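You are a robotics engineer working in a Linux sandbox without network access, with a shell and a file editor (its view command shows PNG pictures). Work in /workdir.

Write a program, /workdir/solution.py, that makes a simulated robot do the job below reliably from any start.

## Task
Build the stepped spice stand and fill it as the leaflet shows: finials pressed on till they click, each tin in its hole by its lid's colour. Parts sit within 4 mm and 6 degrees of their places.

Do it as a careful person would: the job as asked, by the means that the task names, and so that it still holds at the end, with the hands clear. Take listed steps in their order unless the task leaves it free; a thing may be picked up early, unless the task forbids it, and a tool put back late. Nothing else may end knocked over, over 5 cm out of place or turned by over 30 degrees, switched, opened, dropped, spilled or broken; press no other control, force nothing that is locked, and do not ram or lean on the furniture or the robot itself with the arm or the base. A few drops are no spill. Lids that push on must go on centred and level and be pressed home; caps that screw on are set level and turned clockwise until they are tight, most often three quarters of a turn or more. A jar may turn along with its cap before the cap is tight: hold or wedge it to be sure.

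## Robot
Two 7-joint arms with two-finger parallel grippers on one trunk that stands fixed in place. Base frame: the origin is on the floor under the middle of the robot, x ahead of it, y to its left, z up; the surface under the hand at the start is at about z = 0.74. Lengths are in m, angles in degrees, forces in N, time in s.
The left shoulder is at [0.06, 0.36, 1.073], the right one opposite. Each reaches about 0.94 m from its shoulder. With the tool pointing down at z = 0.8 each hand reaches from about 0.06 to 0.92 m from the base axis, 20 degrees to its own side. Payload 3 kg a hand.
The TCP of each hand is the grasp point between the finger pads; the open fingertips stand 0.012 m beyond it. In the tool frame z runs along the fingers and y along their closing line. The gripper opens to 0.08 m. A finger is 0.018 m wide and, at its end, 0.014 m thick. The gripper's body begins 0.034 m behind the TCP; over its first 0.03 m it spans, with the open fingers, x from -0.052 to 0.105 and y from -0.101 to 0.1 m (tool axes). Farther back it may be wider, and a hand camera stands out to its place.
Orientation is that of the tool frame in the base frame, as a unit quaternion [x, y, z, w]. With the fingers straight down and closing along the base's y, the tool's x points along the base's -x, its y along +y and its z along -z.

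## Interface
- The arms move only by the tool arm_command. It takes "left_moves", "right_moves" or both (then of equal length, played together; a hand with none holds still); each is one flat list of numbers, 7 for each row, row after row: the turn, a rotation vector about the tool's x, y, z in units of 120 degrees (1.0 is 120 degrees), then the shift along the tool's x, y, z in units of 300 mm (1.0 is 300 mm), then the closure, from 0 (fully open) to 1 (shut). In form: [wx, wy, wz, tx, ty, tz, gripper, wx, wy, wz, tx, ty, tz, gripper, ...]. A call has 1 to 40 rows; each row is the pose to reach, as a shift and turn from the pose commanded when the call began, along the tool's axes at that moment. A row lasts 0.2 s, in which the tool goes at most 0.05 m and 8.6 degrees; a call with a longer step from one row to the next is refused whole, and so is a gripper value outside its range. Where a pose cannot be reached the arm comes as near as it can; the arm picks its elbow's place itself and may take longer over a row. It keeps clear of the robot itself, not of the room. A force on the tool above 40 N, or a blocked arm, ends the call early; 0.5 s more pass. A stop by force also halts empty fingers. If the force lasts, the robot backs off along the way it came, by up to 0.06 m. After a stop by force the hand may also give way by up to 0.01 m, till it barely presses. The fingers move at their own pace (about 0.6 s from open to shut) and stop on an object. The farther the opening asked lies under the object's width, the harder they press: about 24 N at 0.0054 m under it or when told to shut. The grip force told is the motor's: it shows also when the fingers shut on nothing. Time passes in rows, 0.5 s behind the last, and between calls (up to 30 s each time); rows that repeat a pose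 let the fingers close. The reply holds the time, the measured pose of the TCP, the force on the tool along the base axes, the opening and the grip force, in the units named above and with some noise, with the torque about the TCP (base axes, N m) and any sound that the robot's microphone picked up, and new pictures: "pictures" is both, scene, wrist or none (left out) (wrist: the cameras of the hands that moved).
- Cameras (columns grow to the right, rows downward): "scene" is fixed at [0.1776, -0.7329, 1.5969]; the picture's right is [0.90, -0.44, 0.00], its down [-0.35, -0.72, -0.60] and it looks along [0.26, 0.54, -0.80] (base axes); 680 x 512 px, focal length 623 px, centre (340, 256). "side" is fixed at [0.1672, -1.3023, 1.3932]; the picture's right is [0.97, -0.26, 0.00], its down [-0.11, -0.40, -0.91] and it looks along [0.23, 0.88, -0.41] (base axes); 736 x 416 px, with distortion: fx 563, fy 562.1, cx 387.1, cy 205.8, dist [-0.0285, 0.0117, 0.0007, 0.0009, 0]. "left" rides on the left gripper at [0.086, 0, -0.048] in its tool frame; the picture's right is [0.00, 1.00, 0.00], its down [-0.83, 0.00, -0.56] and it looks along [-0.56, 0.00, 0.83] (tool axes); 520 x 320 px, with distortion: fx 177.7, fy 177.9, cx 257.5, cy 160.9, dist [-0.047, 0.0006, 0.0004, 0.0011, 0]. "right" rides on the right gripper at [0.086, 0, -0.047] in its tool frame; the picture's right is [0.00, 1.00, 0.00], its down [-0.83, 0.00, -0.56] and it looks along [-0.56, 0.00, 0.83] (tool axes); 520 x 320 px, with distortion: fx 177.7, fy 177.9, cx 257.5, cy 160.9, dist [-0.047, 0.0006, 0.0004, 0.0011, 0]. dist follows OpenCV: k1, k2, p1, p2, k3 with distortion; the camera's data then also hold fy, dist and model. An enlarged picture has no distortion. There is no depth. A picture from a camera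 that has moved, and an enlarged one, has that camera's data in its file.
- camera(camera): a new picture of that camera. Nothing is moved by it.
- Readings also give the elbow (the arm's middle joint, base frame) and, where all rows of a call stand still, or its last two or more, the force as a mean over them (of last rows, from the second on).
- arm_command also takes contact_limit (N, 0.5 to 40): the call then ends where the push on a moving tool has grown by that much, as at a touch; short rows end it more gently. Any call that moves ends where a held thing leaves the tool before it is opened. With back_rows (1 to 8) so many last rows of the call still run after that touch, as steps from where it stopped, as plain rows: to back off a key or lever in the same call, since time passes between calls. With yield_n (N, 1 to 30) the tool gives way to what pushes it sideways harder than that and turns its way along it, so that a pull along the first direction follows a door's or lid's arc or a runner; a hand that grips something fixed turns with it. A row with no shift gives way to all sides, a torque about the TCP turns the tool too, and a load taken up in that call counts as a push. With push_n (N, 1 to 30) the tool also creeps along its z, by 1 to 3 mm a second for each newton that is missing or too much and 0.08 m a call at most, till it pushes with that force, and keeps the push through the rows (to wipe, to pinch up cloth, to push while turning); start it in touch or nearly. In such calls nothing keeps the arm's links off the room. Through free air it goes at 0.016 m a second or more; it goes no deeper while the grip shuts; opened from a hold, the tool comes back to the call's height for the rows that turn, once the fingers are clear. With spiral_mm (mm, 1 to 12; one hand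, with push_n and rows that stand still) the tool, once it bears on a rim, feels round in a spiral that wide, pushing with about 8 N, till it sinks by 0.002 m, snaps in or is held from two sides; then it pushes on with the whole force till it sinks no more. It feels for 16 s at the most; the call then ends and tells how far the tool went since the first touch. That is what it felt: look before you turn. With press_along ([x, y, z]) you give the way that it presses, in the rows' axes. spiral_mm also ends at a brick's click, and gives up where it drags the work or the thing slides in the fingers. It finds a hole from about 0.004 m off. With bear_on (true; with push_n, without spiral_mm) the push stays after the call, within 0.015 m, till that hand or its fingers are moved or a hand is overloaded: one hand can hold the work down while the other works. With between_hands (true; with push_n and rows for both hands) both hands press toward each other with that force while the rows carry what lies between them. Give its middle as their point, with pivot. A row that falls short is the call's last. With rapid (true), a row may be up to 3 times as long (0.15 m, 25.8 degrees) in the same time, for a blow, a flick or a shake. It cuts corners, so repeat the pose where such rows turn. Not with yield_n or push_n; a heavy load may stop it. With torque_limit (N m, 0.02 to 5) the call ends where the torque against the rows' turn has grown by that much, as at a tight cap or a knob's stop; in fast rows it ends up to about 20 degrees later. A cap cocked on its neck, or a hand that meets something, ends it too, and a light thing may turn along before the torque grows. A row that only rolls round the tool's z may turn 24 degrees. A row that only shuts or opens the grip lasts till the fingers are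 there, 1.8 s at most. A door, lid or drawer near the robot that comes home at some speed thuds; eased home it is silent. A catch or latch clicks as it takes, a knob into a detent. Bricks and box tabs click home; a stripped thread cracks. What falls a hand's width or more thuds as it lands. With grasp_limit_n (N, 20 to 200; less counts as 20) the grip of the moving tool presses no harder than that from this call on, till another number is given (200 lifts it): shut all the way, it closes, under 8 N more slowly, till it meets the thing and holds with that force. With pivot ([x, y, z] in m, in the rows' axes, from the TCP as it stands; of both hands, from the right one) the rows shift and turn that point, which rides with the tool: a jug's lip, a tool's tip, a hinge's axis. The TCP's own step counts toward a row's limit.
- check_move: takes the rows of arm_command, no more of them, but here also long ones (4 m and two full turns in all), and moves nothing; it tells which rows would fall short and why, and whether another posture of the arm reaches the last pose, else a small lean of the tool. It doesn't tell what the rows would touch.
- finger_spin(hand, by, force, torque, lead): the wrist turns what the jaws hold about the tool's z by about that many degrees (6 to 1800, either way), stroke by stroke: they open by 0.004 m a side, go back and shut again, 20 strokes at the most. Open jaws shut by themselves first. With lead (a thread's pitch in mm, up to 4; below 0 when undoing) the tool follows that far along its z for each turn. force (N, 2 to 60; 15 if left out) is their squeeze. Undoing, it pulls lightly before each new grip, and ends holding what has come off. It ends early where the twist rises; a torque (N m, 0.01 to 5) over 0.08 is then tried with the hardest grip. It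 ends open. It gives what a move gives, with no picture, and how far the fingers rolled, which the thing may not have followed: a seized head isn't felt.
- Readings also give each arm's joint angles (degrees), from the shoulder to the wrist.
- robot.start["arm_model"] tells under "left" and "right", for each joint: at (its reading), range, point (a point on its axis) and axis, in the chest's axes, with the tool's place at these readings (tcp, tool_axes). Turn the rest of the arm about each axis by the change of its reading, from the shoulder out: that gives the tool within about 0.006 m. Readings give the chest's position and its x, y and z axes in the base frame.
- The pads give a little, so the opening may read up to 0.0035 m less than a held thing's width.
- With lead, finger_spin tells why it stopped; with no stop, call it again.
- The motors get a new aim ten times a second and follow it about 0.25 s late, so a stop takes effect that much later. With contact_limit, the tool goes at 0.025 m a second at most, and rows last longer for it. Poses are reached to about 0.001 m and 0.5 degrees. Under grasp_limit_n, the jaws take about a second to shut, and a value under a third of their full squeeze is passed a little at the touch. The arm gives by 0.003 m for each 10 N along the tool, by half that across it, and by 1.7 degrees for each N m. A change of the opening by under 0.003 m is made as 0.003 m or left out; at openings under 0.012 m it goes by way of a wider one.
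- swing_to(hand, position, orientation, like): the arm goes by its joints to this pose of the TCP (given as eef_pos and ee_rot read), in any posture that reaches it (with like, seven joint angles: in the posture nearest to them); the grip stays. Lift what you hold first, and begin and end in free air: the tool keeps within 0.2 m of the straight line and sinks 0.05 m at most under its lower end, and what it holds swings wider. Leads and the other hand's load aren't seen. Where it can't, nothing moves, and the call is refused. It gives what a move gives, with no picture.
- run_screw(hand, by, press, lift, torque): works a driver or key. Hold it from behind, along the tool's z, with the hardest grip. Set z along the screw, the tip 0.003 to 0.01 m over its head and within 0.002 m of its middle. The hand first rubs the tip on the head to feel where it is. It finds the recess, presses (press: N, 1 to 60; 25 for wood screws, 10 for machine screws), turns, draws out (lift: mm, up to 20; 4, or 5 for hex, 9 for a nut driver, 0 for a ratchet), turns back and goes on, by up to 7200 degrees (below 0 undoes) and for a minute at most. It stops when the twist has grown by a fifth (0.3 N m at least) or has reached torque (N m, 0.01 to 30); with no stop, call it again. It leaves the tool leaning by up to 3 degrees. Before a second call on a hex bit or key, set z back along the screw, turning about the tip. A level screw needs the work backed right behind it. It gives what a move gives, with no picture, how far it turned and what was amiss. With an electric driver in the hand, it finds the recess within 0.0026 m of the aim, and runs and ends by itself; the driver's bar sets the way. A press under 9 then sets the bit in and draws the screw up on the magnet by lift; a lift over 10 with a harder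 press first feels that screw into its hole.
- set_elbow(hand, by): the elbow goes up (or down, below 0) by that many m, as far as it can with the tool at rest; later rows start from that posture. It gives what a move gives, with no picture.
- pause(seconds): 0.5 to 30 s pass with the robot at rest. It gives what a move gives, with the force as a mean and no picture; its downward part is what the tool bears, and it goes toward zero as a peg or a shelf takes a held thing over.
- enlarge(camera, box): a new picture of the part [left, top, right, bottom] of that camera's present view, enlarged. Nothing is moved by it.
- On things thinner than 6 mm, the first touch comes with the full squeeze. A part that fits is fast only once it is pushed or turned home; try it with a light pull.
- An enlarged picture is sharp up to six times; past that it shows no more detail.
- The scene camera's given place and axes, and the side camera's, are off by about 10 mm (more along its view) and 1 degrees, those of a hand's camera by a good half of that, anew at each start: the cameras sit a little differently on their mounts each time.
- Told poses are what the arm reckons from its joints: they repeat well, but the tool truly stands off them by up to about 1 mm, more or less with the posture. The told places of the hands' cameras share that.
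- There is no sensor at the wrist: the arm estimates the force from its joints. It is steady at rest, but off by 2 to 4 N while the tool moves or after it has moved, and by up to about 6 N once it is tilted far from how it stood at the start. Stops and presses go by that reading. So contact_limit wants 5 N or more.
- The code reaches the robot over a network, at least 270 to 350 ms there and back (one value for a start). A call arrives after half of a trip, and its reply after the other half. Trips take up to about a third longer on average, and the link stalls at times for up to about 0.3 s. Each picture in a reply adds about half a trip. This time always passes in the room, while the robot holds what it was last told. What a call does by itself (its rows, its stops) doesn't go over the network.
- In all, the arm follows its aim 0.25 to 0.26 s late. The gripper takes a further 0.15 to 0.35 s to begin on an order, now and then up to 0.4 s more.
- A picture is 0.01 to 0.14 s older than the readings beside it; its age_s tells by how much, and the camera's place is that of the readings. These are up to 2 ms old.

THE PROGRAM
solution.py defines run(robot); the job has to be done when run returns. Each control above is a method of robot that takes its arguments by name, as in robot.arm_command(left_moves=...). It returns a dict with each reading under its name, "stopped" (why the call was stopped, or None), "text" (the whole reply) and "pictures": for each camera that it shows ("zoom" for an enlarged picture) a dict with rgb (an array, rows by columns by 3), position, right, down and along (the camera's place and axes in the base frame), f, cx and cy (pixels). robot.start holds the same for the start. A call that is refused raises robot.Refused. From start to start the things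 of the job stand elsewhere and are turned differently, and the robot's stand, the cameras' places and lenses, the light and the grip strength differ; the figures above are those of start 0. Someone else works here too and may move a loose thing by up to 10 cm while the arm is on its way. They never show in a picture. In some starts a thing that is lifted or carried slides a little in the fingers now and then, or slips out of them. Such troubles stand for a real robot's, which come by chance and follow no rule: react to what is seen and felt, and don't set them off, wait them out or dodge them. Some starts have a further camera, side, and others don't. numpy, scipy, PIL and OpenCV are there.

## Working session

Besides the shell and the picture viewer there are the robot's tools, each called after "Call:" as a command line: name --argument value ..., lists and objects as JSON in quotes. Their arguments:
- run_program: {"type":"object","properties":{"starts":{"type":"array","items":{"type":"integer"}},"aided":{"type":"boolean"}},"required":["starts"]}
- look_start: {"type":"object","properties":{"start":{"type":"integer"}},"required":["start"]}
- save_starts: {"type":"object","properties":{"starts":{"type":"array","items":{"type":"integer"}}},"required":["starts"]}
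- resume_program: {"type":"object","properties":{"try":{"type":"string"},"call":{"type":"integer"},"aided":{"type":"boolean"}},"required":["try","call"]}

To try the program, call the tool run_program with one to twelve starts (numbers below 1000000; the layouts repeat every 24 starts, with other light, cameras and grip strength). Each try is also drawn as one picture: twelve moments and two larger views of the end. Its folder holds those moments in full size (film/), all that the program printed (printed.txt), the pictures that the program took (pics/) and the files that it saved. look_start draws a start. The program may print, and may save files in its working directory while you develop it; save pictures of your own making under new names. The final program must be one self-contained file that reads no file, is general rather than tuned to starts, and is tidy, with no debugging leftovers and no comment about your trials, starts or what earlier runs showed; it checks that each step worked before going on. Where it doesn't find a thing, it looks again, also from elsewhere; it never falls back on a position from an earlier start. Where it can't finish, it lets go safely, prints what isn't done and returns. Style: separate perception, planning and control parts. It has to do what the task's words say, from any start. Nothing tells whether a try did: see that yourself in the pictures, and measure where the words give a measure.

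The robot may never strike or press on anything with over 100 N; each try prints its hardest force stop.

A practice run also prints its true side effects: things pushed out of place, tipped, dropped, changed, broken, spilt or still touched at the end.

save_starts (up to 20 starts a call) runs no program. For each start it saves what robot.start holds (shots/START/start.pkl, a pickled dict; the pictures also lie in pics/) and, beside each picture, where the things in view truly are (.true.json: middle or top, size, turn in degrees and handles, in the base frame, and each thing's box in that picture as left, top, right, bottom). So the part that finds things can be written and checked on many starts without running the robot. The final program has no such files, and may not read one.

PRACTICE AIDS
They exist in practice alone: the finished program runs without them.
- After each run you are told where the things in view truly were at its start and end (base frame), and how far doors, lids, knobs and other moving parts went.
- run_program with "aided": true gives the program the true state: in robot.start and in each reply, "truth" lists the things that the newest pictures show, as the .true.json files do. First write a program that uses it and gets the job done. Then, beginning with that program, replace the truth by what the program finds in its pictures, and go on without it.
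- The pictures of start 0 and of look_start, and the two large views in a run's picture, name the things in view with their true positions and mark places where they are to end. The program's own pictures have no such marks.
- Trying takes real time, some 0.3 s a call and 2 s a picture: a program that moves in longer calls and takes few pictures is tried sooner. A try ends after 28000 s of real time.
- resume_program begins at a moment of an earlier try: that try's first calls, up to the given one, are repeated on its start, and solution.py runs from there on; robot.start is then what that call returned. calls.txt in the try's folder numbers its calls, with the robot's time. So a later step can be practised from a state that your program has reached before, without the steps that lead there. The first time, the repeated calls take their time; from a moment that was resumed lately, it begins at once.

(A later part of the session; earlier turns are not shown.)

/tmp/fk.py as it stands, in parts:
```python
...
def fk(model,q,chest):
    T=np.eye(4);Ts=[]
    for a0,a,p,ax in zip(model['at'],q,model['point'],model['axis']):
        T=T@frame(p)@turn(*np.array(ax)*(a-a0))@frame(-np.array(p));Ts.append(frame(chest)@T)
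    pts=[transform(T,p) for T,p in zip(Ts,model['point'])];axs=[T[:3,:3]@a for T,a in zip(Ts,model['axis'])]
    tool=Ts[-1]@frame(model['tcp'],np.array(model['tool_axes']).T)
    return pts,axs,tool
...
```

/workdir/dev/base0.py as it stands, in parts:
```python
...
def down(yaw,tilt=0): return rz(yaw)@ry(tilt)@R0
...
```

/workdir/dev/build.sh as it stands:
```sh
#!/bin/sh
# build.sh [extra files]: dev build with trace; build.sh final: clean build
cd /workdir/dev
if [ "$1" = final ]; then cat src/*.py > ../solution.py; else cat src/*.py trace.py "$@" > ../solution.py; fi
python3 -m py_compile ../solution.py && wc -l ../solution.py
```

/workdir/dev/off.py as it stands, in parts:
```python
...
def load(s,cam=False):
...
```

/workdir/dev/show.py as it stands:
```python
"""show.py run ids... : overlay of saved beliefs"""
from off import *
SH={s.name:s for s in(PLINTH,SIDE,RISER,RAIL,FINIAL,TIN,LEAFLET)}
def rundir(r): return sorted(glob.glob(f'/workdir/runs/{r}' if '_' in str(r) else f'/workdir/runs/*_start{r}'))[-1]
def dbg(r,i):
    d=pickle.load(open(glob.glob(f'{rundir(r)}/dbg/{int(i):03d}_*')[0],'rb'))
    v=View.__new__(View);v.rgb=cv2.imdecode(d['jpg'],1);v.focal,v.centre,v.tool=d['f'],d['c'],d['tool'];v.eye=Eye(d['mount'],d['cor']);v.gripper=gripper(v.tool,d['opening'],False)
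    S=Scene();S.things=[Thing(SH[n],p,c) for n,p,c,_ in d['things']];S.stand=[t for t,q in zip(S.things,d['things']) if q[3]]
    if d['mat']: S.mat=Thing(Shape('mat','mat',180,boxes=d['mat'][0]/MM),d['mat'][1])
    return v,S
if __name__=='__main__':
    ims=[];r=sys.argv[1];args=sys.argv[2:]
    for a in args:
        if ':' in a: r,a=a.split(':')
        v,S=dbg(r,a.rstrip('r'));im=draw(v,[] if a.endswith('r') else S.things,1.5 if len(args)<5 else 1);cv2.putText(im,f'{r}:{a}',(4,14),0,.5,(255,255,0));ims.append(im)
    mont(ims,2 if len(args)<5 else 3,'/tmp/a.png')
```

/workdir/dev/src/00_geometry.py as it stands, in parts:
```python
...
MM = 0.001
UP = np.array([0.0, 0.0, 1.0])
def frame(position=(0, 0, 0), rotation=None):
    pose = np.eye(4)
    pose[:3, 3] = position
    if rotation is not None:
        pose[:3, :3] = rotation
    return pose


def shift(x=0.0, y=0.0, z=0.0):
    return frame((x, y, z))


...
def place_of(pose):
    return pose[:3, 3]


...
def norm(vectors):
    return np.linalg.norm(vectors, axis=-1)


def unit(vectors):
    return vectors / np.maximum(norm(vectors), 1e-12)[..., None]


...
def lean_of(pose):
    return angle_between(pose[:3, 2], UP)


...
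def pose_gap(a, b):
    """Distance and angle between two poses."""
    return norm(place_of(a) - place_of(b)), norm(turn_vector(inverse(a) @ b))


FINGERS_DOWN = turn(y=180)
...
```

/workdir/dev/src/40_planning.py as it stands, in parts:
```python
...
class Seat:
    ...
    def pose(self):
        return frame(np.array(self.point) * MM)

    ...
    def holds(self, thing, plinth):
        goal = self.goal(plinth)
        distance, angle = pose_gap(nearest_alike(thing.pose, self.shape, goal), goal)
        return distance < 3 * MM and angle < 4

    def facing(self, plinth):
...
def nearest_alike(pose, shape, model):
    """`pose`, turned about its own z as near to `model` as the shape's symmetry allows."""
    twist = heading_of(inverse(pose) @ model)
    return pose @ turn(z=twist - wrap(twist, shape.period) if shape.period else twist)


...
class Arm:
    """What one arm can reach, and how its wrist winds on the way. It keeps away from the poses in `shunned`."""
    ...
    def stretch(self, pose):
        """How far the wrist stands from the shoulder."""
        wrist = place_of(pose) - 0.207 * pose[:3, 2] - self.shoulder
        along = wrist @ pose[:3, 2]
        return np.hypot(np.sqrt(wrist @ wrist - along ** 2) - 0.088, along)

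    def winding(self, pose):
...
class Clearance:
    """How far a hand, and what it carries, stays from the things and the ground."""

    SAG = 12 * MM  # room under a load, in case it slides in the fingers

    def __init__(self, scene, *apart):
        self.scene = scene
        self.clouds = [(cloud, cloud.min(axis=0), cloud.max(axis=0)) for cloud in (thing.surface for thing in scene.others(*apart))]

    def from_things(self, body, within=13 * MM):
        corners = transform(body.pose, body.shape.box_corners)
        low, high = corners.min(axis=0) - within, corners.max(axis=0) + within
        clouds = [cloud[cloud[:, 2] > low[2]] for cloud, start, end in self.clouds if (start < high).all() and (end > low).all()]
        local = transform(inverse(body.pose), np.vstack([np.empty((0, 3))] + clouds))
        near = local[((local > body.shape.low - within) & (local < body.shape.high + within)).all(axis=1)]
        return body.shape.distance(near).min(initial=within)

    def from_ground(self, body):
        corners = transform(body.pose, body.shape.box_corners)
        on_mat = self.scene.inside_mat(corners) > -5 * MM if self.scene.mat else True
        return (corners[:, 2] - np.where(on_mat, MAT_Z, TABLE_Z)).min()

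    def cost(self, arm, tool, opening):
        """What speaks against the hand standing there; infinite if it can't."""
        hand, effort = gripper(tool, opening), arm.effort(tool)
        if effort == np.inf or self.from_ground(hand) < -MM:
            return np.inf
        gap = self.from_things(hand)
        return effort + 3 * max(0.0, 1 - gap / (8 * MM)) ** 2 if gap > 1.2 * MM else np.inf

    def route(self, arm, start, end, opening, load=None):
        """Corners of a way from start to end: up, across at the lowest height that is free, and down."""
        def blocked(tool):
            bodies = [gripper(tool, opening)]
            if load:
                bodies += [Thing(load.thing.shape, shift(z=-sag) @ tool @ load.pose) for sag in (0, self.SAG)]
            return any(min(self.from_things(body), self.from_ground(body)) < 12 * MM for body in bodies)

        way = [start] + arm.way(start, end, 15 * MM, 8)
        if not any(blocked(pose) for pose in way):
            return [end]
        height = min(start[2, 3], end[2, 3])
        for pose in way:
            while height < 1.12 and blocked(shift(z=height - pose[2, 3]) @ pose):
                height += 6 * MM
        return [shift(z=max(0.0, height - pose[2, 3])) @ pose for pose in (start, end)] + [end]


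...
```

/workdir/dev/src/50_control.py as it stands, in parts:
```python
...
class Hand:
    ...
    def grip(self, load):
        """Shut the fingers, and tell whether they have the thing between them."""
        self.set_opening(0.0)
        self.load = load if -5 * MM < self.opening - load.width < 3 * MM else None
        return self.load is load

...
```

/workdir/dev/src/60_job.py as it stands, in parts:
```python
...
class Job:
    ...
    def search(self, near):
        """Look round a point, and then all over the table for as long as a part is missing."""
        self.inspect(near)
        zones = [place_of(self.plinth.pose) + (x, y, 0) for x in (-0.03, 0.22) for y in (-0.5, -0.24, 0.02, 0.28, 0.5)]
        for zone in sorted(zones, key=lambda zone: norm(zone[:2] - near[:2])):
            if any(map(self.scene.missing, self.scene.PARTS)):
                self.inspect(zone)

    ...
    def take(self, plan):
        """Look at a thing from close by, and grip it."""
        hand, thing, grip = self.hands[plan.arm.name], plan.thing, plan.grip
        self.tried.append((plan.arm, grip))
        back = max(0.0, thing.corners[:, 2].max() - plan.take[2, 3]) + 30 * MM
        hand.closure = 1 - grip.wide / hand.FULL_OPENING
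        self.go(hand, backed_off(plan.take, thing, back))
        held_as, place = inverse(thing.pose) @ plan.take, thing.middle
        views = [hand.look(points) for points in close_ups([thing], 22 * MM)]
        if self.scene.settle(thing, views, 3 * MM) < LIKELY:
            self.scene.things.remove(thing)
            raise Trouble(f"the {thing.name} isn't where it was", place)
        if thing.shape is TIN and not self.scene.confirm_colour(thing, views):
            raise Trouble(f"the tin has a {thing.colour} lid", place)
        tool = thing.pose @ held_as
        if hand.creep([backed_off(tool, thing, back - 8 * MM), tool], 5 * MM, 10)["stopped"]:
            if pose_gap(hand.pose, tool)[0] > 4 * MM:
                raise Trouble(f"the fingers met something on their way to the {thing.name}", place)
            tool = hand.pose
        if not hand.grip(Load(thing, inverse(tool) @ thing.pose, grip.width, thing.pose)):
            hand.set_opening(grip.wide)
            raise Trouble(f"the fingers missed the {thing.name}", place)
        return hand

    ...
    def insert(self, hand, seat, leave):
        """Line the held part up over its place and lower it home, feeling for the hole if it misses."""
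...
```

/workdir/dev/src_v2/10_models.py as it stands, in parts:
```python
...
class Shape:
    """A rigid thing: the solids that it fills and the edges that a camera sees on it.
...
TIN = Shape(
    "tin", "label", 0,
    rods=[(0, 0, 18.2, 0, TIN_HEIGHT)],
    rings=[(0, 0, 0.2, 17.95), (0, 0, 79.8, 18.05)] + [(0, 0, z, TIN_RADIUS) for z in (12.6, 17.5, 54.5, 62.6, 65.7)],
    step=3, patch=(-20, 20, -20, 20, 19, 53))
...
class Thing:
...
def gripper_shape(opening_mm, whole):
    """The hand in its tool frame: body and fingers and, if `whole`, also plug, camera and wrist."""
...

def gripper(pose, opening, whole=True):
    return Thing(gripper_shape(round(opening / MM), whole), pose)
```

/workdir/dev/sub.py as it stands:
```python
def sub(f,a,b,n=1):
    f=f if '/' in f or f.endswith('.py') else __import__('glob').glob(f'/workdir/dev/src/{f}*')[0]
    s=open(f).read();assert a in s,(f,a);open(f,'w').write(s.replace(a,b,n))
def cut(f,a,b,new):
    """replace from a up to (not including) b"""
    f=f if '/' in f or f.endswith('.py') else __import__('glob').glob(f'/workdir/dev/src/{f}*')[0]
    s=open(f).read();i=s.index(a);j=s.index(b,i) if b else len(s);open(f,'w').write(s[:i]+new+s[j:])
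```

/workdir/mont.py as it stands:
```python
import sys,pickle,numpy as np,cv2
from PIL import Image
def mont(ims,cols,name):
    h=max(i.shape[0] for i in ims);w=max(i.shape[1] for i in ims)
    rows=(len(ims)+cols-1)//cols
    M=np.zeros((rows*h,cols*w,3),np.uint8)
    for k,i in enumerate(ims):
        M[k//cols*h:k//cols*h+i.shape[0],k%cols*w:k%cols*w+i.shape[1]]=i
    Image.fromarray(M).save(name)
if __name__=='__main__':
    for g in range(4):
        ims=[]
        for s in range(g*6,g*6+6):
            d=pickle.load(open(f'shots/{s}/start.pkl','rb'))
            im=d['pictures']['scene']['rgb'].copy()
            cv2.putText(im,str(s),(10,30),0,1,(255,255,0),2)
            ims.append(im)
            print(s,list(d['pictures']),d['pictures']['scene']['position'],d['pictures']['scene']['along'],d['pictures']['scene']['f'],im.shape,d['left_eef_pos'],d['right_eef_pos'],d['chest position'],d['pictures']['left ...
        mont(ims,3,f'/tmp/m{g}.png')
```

```bash
cd /workdir/dev; cp -r src src_v3; python3 - <<'EOF'
from sub import *
sub('10','''def gripper(pose, opening, whole=True):
    return Thing(gripper_shape(round(opening / MM), whole), pose)
''','''def gripper(pose, opening, whole=True):
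    return Thing(gripper_shape(round(opening / MM), whole), pose)


# The forearm's end: z along the axis of the sixth joint, whose housing stands out to one side, x towards the elbow.
FOREARM = Shape("forearm", "", 360, rods=[(0, 0, 55, -56, 125)], boxes=[(0, 150, -40, 40, -40, 125)])
UPPER_ARM_LENGTH, FOREARM_LENGTH, FOREARM_KINK, WRIST_BACK, WRIST_ASIDE = 0.3266, 0.3928, 12.1, 0.207, 0.088
''')
sub('40','''        wrist = place_of(pose) - 0.207 * pose[:3, 2] - self.shoulder
        along = wrist @ pose[:3, 2]
        return np.hypot(np.sqrt(wrist @ wrist - along ** 2) - 0.088, along)
''','''        wrist = place_of(pose) - WRIST_BACK * pose[:3, 2] - self.shoulder
        along = wrist @ pose[:3, 2]
        return np.hypot(np.sqrt(wrist @ wrist - along ** 2) - WRIST_ASIDE, along)

    def forearm(self, pose):
        """The forearm's end as it lies if the elbow stands straight up; the true one may be some 3 cm off."""
        fingers = pose[:3, 2]
        behind = place_of(pose) - WRIST_BACK * fingers - self.shoulder
        back = -unit(behind * (1, 1, 0))
        for _ in range(3):
            wrist = behind + WRIST_ASIDE * unit(back - (back @ fingers) * fingers)
            span = norm(wrist)
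            corner = (FOREARM_LENGTH ** 2 + span ** 2 - UPPER_ARM_LENGTH ** 2) / (2 * FOREARM_LENGTH * span)
            slope = np.arccos(np.clip(corner, -1, 1)) - np.arcsin(wrist[2] / span) + np.radians(FOREARM_KINK)
            back = np.sin(slope) * UP - np.cos(slope) * unit(wrist * (1, 1, 0))
        axis = self.side * unit(np.cross(back, fingers))
        return Thing(FOREARM, frame(self.shoulder + wrist, np.column_stack([back, np.cross(axis, back), axis])))
''')
cut('40','''    def cost(self, arm, tool, opening):''','''        way = [start] + arm.way''','''    def from_forearm(self, arm, tool):
        """Room round the forearm, up to what is ample. Only with a leaning hand does it come down among the things."""
        return self.from_things(arm.forearm(tool), self.AMPLE) if lean_of(tool @ FINGERS_DOWN) > 10 else self.AMPLE

    def cost(self, arm, tool, opening):
        """What speaks against the hand standing there; infinite if it can't."""
        hand, effort = gripper(tool, opening), arm.effort(tool)
        if effort == np.inf or self.from_ground(hand) < -MM or (gap := self.from_things(hand)) < 1.2 * MM:
            return np.inf
        room = self.from_forearm(arm, tool) / self.AMPLE
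        return effort + 3 * max(0.0, 1 - gap / (8 * MM)) ** 2 + 6 * (1 - room) ** 2 if room > 0.5 else np.inf

    def route(self, arm, start, end, opening, load=None):
        """Corners of a way from start to end: up, across at the lowest height that is free, and down."""
        def blocked(tool):
            bodies = [gripper(tool, opening)]
            if load:
                bodies += [Thing(load.thing.shape, shift(z=-sag) @ tool @ load.pose) for sag in (0, self.SAG)]
            gap = min(min(self.from_things(body), self.from_ground(body)) for body in bodies)
            return gap < 12 * MM or self.from_forearm(arm, tool) < 0.7 * self.AMPLE

''')
sub('40','''    SAG = 12 * MM  # room under a load, in case it slides in the fingers
''','''    SAG = 12 * MM  # room under a load, in case it slides in the fingers
    AMPLE = 60 * MM  # room round the forearm, whose place is known only roughly
''')
EOF
cat off.py | head -20; ./build.sh; cat > /tmp/k3.py <<'EOF'
import sys;sys.path.insert(0,'/tmp')
from fk import *
import re
s=pickle.load(open('/workdir/shots/29/start.pkl','rb'))
arms={n[0]:Arm(n,(0,0,1.073)) for n in('left','right')}
for f in sorted(glob.glob('/workdir/runs/0[23]*/trace.txt')):
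    S=None;last=None;run=f.split('/')[-2]
    for l in open(f):
        m=re.search(r'#(\d+)',l)
        if m: last=m[1]
        m=re.search(r' arm ([lr]) .* q (\[[^\]]*\])',l)
        if m and last and 'contact' in l:
            q=eval(m[2]);n={'l':'left','r':'right'}[m[1]]
            pts,axs,tool=fk(s['arm_model'][n],q,(0,0,1.073));lean=lean_of(tool@FINGERS_DOWN)
            if lean>15:
                v,S=dbg(run,last);C=Clearance(S);arm=arms[m[1]]
                back=axs[4]*(1 if n=='left' else -1);ax=-arm.side*axs[5];T=Thing(FOREARM,frame(pts[5],np.column_stack([back,np.cross(ax,back),ax])))
                N=arm.forearm(tool)
                print(run,n,round(lean),(tool[:3,3]*1e3).round(),'nominal',round(C.from_things(N,.15)*1e3),'true',round(C.from_things(T,.15)*1e3),'ground',round(C.from_ground(N)*1e3),round(C.from_ground(T)*1e3),[round(x*k) for x,k in zip(pose_gap(N.pose,T.pose),(1e3,1))],q,'LEANT' if 'leant' in l else '')
EOF
python3 /tmp/k3.py
```

```text
"""offline helpers"""
import sys,glob,pickle,json,time
sys.path.insert(0,'/workdir')
from mont import mont
for _f in sorted(glob.glob('/workdir/dev/src/*.py')): exec(compile(open(_f).read(),_f,'exec'))
np.set_printoptions(precision=3,suppress=True,linewidth=170)
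STARTS=[0,2,4,5,9,10,11,14,15,17,19,23]
def truth(s):
    T={}
    for c in ['scene','side','left','right']:
        for t in json.load(open(f'/workdir/shots/{s}/pics/000_{c}.true.json'))['things']: T[(t['name'],tuple(t['centre']))]=t
    return list(T.values())
def load(s,cam=False):
    L=pickle.load(open(f'/workdir/runs/007_start{s}/log.pkl','rb'));d=pickle.load(open(f'/workdir/shots/{s}/start.pkl','rb'))
    eyes={}
    for a in('left','right'):
        T=frame(d[a+'_eef_pos'],Rotation.from_quat(d[a+'_ee_rot']).as_matrix())
        eyes[a]=Eye(inverse(T)@camera_pose(d['pictures'][a]))
    V={}
    for l in L: V.setdefault((l['arm'],l['tag']),[]).append(View(l['pic'],eyes[l['arm']],.08))
1942 ../solution.py
031_start29 right 22 [ 582. -100.  769.] nominal 115 true 113 ground 155 150 [15, 10] [6, 44, 19, 102, -2, 55, 34] 
031_start29 left 45 [470. 311. 758.] nominal 148 true 149 ground 153 146 [11, 15] [28, 32, -33, 139, 82, 63, 15] 
031_start29 left 45 [469. 203. 821.] nominal 142 true 143 ground 207 204 [8, 8] [39, 18, -29, 144, 84, 53, -153] 
031_start29 left 45 [549. 315. 753.] nominal 144 true 144 ground 137 132 [12, 20] [29, 42, -36, 124, 81, 70, 22] 
031_start29 left 45 [542. 198. 816.] nominal 114 true 116 ground 194 184 [5, 12] [46, 24, -32, 138, 111, 44, -145] 
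031_start29 left 45 [683.  78. 777.] nominal 4 true -9 ground 89 63 [28, 20] [61, 76, -47, 63, 9, 78, -61] LEANT
031_start29 left 44 [685.  79. 782.] nominal 10 true -2 ground 96 72 [27, 19] [60, 74, -45, 64, 7, 77, -60] LEANT
031_start29 left 45 [426. 201. 819.] nominal 150 true 150 ground 209 207 [4, 14] [76, 16, -56, 157, 122, 46, -153] 
031_start30 left 46 [687. 260. 752.] nominal 143 true 143 ground 116 113 [5, 4] [-7, 63, 10, 70, 23, 82, 37] 
031_start30 left 45 [596. 108. 813.] nominal 128 true 124 ground 176 154 [36, 29] [-29, 53, 48, 108, 7, 49, -115] 
031_start39 left 45 [623. 399. 759.] nominal 148 true 148 ground 131 131 [1, 4] [-22, 42, 8, 110, 50, 54, 36] 
031_start39 left 45 [619. 283. 818.] nominal 141 true 144 ground 185 186 [11, 16] [-31, 32, 36, 127, 84, 20, -140] 
031_start40 left 45 [741. 262. 765.] nominal 150 true 150 ground 119 118 [3, 7] [-10, 54, 12, 88, 48, 51, 53] 
031_start40 left 45 [726. 152. 822.] nominal 143 true 142 ground 170 151 [30, 27] [-26, 56, 43, 97, 18, 35, -103] 
031_start41 left 46 [758. 362. 753.] nominal 145 true 145 ground 103 102 [3, 5] [-17, 61, 10, 76, 42, 62, 53] 
031_start41 left 47 [711.  66. 814.] nominal -5 true -7 ground 109 105 [3, 4] [41, 60, -10, 68, -37, 73, -31] LEANT
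031_start41 left 47 [711.  73. 813.] nominal -6 true -9 ground 107 104 [3, 4] [40, 60, -9, 68, -38, 74, -31] LEANT
031_start41 right 47 [714.  72. 780.] nominal -2 true -12 ground 103 101 [4, 22] [9, 63, 31, 82, 48, 15, 57] LEANT
031_start41 right 45 [707. 132. 816.] nominal 6 true -9 ground 123 78 [54, 51] [2, 71, 45, 80, -10, 12, -54] 
031_start42 left 45 [609. 338. 751.] nominal 145 true 145 ground 126 127 [1, 3] [-13, 41, 5, 113, 54, 53, 34] 
031_start42 left 45 [621. 206. 815.] nominal 135 true 133 ground 181 180 [10, 16] [-24, 37, 32, 119, 48, 37, -129] 
031_start44 left 45 [420. 387. 760.] nominal 150 true 150 ground 158 158 [5, 1] [-15, 24, -3, 145, 63, 50, 13] 
031_start44 left 49 [463. 298. 777.] nominal 121 true 132 ground 157 153 [10, 8] [-20, 33, 17, 126, 21, 64, 2] 
031_start44 left 45 [417. 280. 816.] nominal 150 true 150 ground 211 210 [10, 3] [-21, 8, 24, 159, 109, 36, -162] 
```

```bash
cd /workdir/dev; sed -i 's/AMPLE = 60 \* MM/AMPLE = 80 * MM/' src/40_planning.py; (python3 mc.py tin 60 1 > /tmp/m1.txt 2>&1 &  python3 mc.py side 30 2 > /tmp/m2.txt 2>&1 & python3 mc.py finial 30 3 > /tmp/m3.txt 2>&1 & wait); tail -n 20 /tmp/m?.txt; nproc
```

```text
==> /tmp/m1.txt <==
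018_start13 teal tin [0.267 0.246 0.018] hd 90 gap 10 roll>roll>roll>LOOP 11
018_start17 teal tin [0.014 0.285 0.019] hd 69 gap 9 roll>roll>roll>LOOP 15
018_start22 orange tin [0.141 0.275 0.02 ] hd -43 gap 21 roll>roll>roll>LOOP 11
018_start17 teal tin [0.171 0.266 0.019] hd 117 gap 3 roll>roll>roll>LOOP 10
{'r0>direct': 25, 'r1>r0>direct': 27, 'roll>roll>roll>LOOP': 4, 'roll>r1>r0>direct': 2, 'roll>r0>direct': 1, 'roll>roll>r0>direct': 1} 15.191550970077515

==> /tmp/m2.txt <==
{'r1>r0>direct': 17, 'r0>direct': 13} 8.990567922592163

==> /tmp/m3.txt <==
018_start20 front left finial [0.138 0.153 0.009] hd -16 gap 36 NONE 13
018_start21 back right finial [0.131 0.181 0.009] hd -167 gap 7 NONE 17
018_start21 back left finial [-0.031 -0.19   0.009] hd 32 gap 20 roll>roll>roll>LOOP 8
018_start21 front left finial [0.123 0.157 0.009] hd -45 gap 27 NONE 11
018_start22 front left finial [0.119 0.124 0.01 ] hd -71 gap 32 NONE 6
{'roll>roll>r1>direct': 4, 'r1>direct': 12, 'roll>roll>roll>direct': 1, 'roll>r1>direct': 3, 'NONE': 4, 'direct': 5, 'roll>roll>roll>LOOP': 1} 20.602404832839966
2
```

```bash
cd /workdir/dev; W=200 ./tr 031_start29 | grep -n -B8 -A6 "fell short" | tail -50; for s in 29 30 39 40 41 42 44 46; do W=220 ./tr 031_start$s | grep CHECK; done
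```

```text
123- 743.6 c370 SETDOWN
124- 743.6 c372 TAKE black tin left 4.5 [0. 0. 65.] at [679.24 96.07 768.97] lean 90 -92 -62
125- 760.1 c375 TROUBLE take the fingers met something on their way to the black tin
126- 770.0 c381 INSPECT [0.68 0.1] gone [] new [] missing {} #118
127- 770.0 c383 TAKE black tin left 5.3 [0. 0. 65.] at [679.36 97.2 769.17] lean 90 -92 -77
128- 785.7 c387 TOOK black tin moved [-0.17 -0.16 -0.02 0.01 0. -0.] cr 0.85 [0.02 -0.1 3.79] #121
129- 801.0 c394 swi l 1 [0 0 0] {'hand': 'left', 'position': [0.45, 0.3, 1.14], 'like': [5.4, -2.0, 4.3, 128.8, 0.2, 53.2, 9.6], 'orientation': [0.0, 1.0, 0.0, 6.123233995736766e-17]} -> [449.8 300.9 1140
130- 801.0 c394 UNTANGLED [449.8 300.9 1140.2 -0. -179.89 -0.18]
131: 801.0 c394 TROUBLE set_down the left arm fell short
132- 812.1 c399 SETDOWN
133- 821.7 c405 INSPECT [0.68 0.11] gone [] new [] missing {} #123
134- 828.9 c408 TAKE black tin right 6.1 [0. 0. 77.] at [424.69 193.73 791.61] lean 0 103 43
135- 840.4 c412 TOOK black tin moved [0.79 1.42 -0.21 0.08 0.18 -0.16] cr 0.8 [0.05 -0.08 4.16] #126
136- 844.5 c414 sight black tin slid [0.97 0.91 0.47 -0.17 -0. 0.] stand [0.24 1.06 0.32 0.41] goal [-0.06 0.34 0.34 0.41] off [-1.01 0.25 63.58 0.32 -0.06 0.] cr 0.81 0.63 #127
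137- 847.3 c416 sight black tin slid [0.18 0.02 -0.09 -0.1 0.03 0.] stand [0.01 -0.14 0.47 -0.03] goal [-0.15 -0.31 0.49 -0.03] off [0.16 0.63 44.1 0.45 0. 0.] cr 0.85 0.65 #128
138- 852.2 c417 INSERTED black tin [-0.51 0.23 12.13 -0.05 0.14 0.]
139- 855.8 c420 SEATED black tin True [-0.25 0.01 -0.65 -0.09 -0.1 0.] 0.83 #129 cpu 108
140- 862.7 c423 TAKE white tin left 6.2 [0. 0. 77.] at [618.06 189.46 791.08] lean 0 -60 -137
141- 872.8 c427 TOOK white tin moved [-0.48 0.04 0.22 0. 0.19 0.21] cr 0.76 [0.02 -0.1 5.14] #130
142- 888.9 c434 swi l 1 [0 0 0] {'hand': 'left', 'position': [0.45, 0.3, 1.14], 'like': [5.4, -2.0, 4.3, 128.8, 0.2, 53.2, 9.6], 'orientation': [0.0, 1.0, 0.0, 6.123233995736766e-17]} -> [450. 300.4 1139.
143- 888.9 c434 UNTANGLED [450. 300.4 1139.7 0. 179.89 0.]
144: 888.9 c434 TROUBLE insert the left arm fell short
145- 898.8 c439 SETDOWN
146- 911.3 c446 INSPECT [0.43 -0.13] gone [] new [] missing {} #132
147- 911.3 c448 TAKE white tin right 5.1 [0. 0. 77.] at [443.35 203.68 794.5] lean 0 103 43
148- 926.2 c452 TOOK white tin moved [1.14 -1.39 -0.49 0.28 0.19 0.07] cr 0.67 [0.04 -0.09 5.18] #135
149- 928.0 c453 TROUBLE insert the white tin slipped out of the fingers
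150- 941.7 c460 INSPECT [0.45 0.2] gone [] new [('white tin', [447.0, 203.0, 791.0], 0)] missing {} #137
1011.3 c494 CHECK [0.76 0.7 0.83 0.79 0.86 0.73 0.7 0.63 0.64 0.83] [0.6 1. 2.2 1. 0.8 0.9 0.2 0.7 1.1 2.4]
 777.4 c378 CHECK [0.72 0.65 0.8 0.73 0.8 0.73 0.67 0.62 0.62 0.73] [1.5 1.9 1.6 1.9 1.3 1.2 2.5 2.9 1.5 2.1]
 732.2 c369 CHECK [0.81 0.79 0.85 0.81 0.9 0.73 0.68 0.78 0.69 0.84] [2.3 2.1 1.9 0.9 0.4 0.3 1.3 1.9 1.8 1.6]
 727.0 c355 CHECK [0.79 0.73 0.75 0.71 0.83 0.77 0.63 0.66 0.67 0.75] [1.1 1.9 1.9 0.8 1.6 0.8 1.1 1.9 1.2 2.]
 969.9 c459 CHECK [0.74 0.66 0.75 0.73 0.8 0.72 0.67 0.59 0.63 0.75] [0.8 0.5 0.7 0.7 1.8 1. 0.9 1.3 1.4 0.7]
 755.6 c376 CHECK [0.82 0.78 0.89 0.81 0.88 0.74 0.68 0.7 0.66 0.83] [1.4 1.2 1.9 0.9 1.4 1.2 2.2 2.5 2. 1.3]
 753.0 c382 CHECK [0.82 0.73 0.83 0.79 0.85 0.74 0.71 0.63 0.67 0.81] [0.9 0.8 0.3 1. 1. 0.9 1.3 2.6 1.8 0.9]
 686.9 c365 CHECK [0.81 0.69 0.86 0.78 0.86 0.82 0.65 0.67 0.83] [1.3 1.8 0.7 0.7 0.4 0.9 1.1 1. 1.8]
 772.3 c395 CHECK [0.82 0.66 0.86 0.77 0.86 0.8 0.64 0.73 0.67 0.82] [1.6 2.3 0.7 0.7 0.5 0.8 1.4 2.5 0.8 2.1]
```

```bash
cd /workdir/dev; W=230 ./tr 031_start29 "862.7 c423" 16;  W=230 ./tr 031_start29 "898.8 c439" 1; grep -c . ../runs/031_start29/trace.txt; grep "c42[0-3] \|c41[89] " ../runs/031_start29/trace.txt | cut -c1-250
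```

```text
 862.7 c423 TAKE white tin left 6.2 [0. 0. 77.] at [618.06 189.46 791.08] lean 0 -60 -137
 867.6 c424 arm l 13 [-258.1 -370.8 218.8] -> [618.4 189.3 860.8] F [1.5, 1.4, 1.3] w 0.0486 0.0 q [139, -46, -118, 116, -54, 53, -9] hardest press of base, trunk or arm so far: 43 N stops so far: 1
 871.0 c426 arm l 8 [0. -0.4 32.7] {'contact_limit': 10} -> [618.4 189. 828.5] F [1.2, 0.1, 2.0] w 0.0486 0.1 q [141, -50, -121, 115, -57, 51, -7] hardest press of base, trunk or arm so far: 43 N stops so far: 1
 872.8 c427 arm l 2 [0. 0. 0.] -> [618.4 189. 828.7] F [1.3, 0.3, 1.9] w 0.0353 27.4 q [141, -49, -121, 115, -57, 51, -7] hardest press of base, trunk or arm so far: 43 N stops so far: 1
 872.8 c427 TOOK white tin moved [-0.48 0.04 0.22 0. 0.19 0.21] cr 0.76 [0.02 -0.1 5.14] #130
 877.3 c428 arm l 20 [-182.6 -329. -85.7] -> [440.3 -111.7 991.3] F [2.2, 0.4, 0.4] w 0.0348 27.8 q [164, -61, -92, 107, -62, 80, -43] left hand out of reach, approached as far as the arm can: row 16 (row 16: joint 1 at its end (1
 878.4 c429 arm l 1 [-0.1 0. -30.] -> [440.7 -110.9 1020.9] F [0.9, 0.7, -1.3] w 0.0348 27.7 q [163, -60, -89, 105, -60, 83, -44] hardest press of base, trunk or arm so far: 43 N stops so far: 1
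 879.6 c430 arm l 1 [0.8 -0.2 -29.6] -> [441. -109.9 1050.4] F [2.2, -0.1, -2.4] w 0.0348 27.6 q [163, -58, -87, 103, -58, 86, -46] hardest press of base, trunk or arm so far: 43 N stops so far: 1
 880.8 c431 arm l 1 [0.8 -0.4 -29.5] -> [441.2 -109. 1080.2] F [0.1, 1.8, -0.8] w 0.0348 28.1 q [164, -57, -85, 100, -56, 89, -46] hardest press of base, trunk or arm so far: 43 N stops so far: 1
 882.0 c432 arm l 1 [0.7 -0.6 -19.6] -> [441.8 -108.6 1099.6] F [1.5, 0.5, -1.0] w 0.0348 28.1 q [164, -55, -85, 98, -53, 90, -48] hardest press of base, trunk or arm so far: 43 N stops so far: 1
 883.2 c433 arm l 1 [0.7 0.2 -0.] -> [442.7 -108.3 1099.4] F [1.1, -0.5, -0.6] w 0.0348 27.8 q [164, -54, -86, 98, -52, 89, -48] hardest press of base, trunk or arm so far: 43 N stops so far: 1
 888.9 c434 swi l 1 [0 0 0] {'hand': 'left', 'position': [0.45, 0.3, 1.14], 'like': [5.4, -2.0, 4.3, 128.8, 0.2, 53.2, 9.6], 'orientation': [0.0, 1.0, 0.0, 6.123233995736766e-17]} -> [450. 300.4 1139.7] F [-0.1, -0.8, -0.3] w 0.03
 888.9 c434 UNTANGLED [450. 300.4 1139.7 0. 179.89 0.]
 888.9 c434 TROUBLE insert the left arm fell short
 892.3 c435 arm l 12 [5.4 -99. 290.7] -> [445. 200.8 849.3] F [1.7, -0.1, 0.7] w 0.0348 27.8 q [18, 5, 5, 153, -1, 22, -38] hardest press of base, trunk or arm so far: 43 N stops so far: 1
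 895.1 c436 arm l 13 [0.4 0.4 30.3] {'contact_limit': 7} -> [445.2 201.1 833.3] F [0.6, 0.2, 1.2] w 0.0348 27.4 q [18, 8, 4, 153, -2, 20, -38] hardest press of base, trunk or arm so far: 43 N stops so far: 1 stopped in row 9 (left
 898.8 c439 SETDOWN
451
 854.0 c418    arm r 2 [0. 0. 0.]  -> [429.1 -83.3 862. ] F [-0.3, -2.5, 0.9] w 0.0422 0.1 q [13, 9, 23, 145, -7, 28, -1] hardest press of base, trunk or arm so far: 43 N stops so far: 1
 855.8 c419    arm r 4 [  0.2   0.  -37.8]  -> [429.4 -83.5 899.5] F [0.0, -1.5, -0.5] w 0.0422 0.2 q [12, 3, 25, 144, -2, 34, -4] hardest press of base, trunk or arm so far: 43 N stops so far: 1
 855.8 c420 SEATED black tin True [-0.25  0.01 -0.65 -0.09 -0.1   0.  ] 0.83 #129 cpu 108
 862.7 c421    arm r 13 [ 376.1 -302.  -178.1]  -> [ 358.9 -560.1 1080.7] F [0.4, -1.2, -0.5] w 0.0422 0.1 q [-22, -35, -11, 150, -6, 64, -28] hardest press of base, trunk or arm so far: 43 N stops so far: 1
 862.7 c423 TAKE white tin left 6.2 [ 0.  0. 77.] at [618.06 189.46 791.08] lean 0 -60 -137
```

```bash
cd /workdir/dev; python3 - <<'EOF'
from sub import *
sub('40','''        goal = self.goal(plinth)
        distance, angle = pose_gap(nearest_alike(thing.pose, self.shape, goal), goal)
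        return distance < 3 * MM and angle < 4
''','''        """Whether a part sits here. A tin may seem farther off, as it is either in its hole or far from it."""
        goal = self.goal(plinth)
        distance, angle = pose_gap(nearest_alike(thing.pose, self.shape, goal), goal)
        return distance < (6 if self.shape is TIN else 3) * MM and angle < 4
''')
sub('60','''            if pose_gap(hand.pose, tool)[0] > 4 * MM:
                raise''','''            if pose_gap(hand.pose, tool)[0] > 4 * MM:
                if grip.leans:
                    plan.arm.shunned.append(plan.take)
                raise''')
EOF
./build.sh
```

```text
1945 ../solution.py
```

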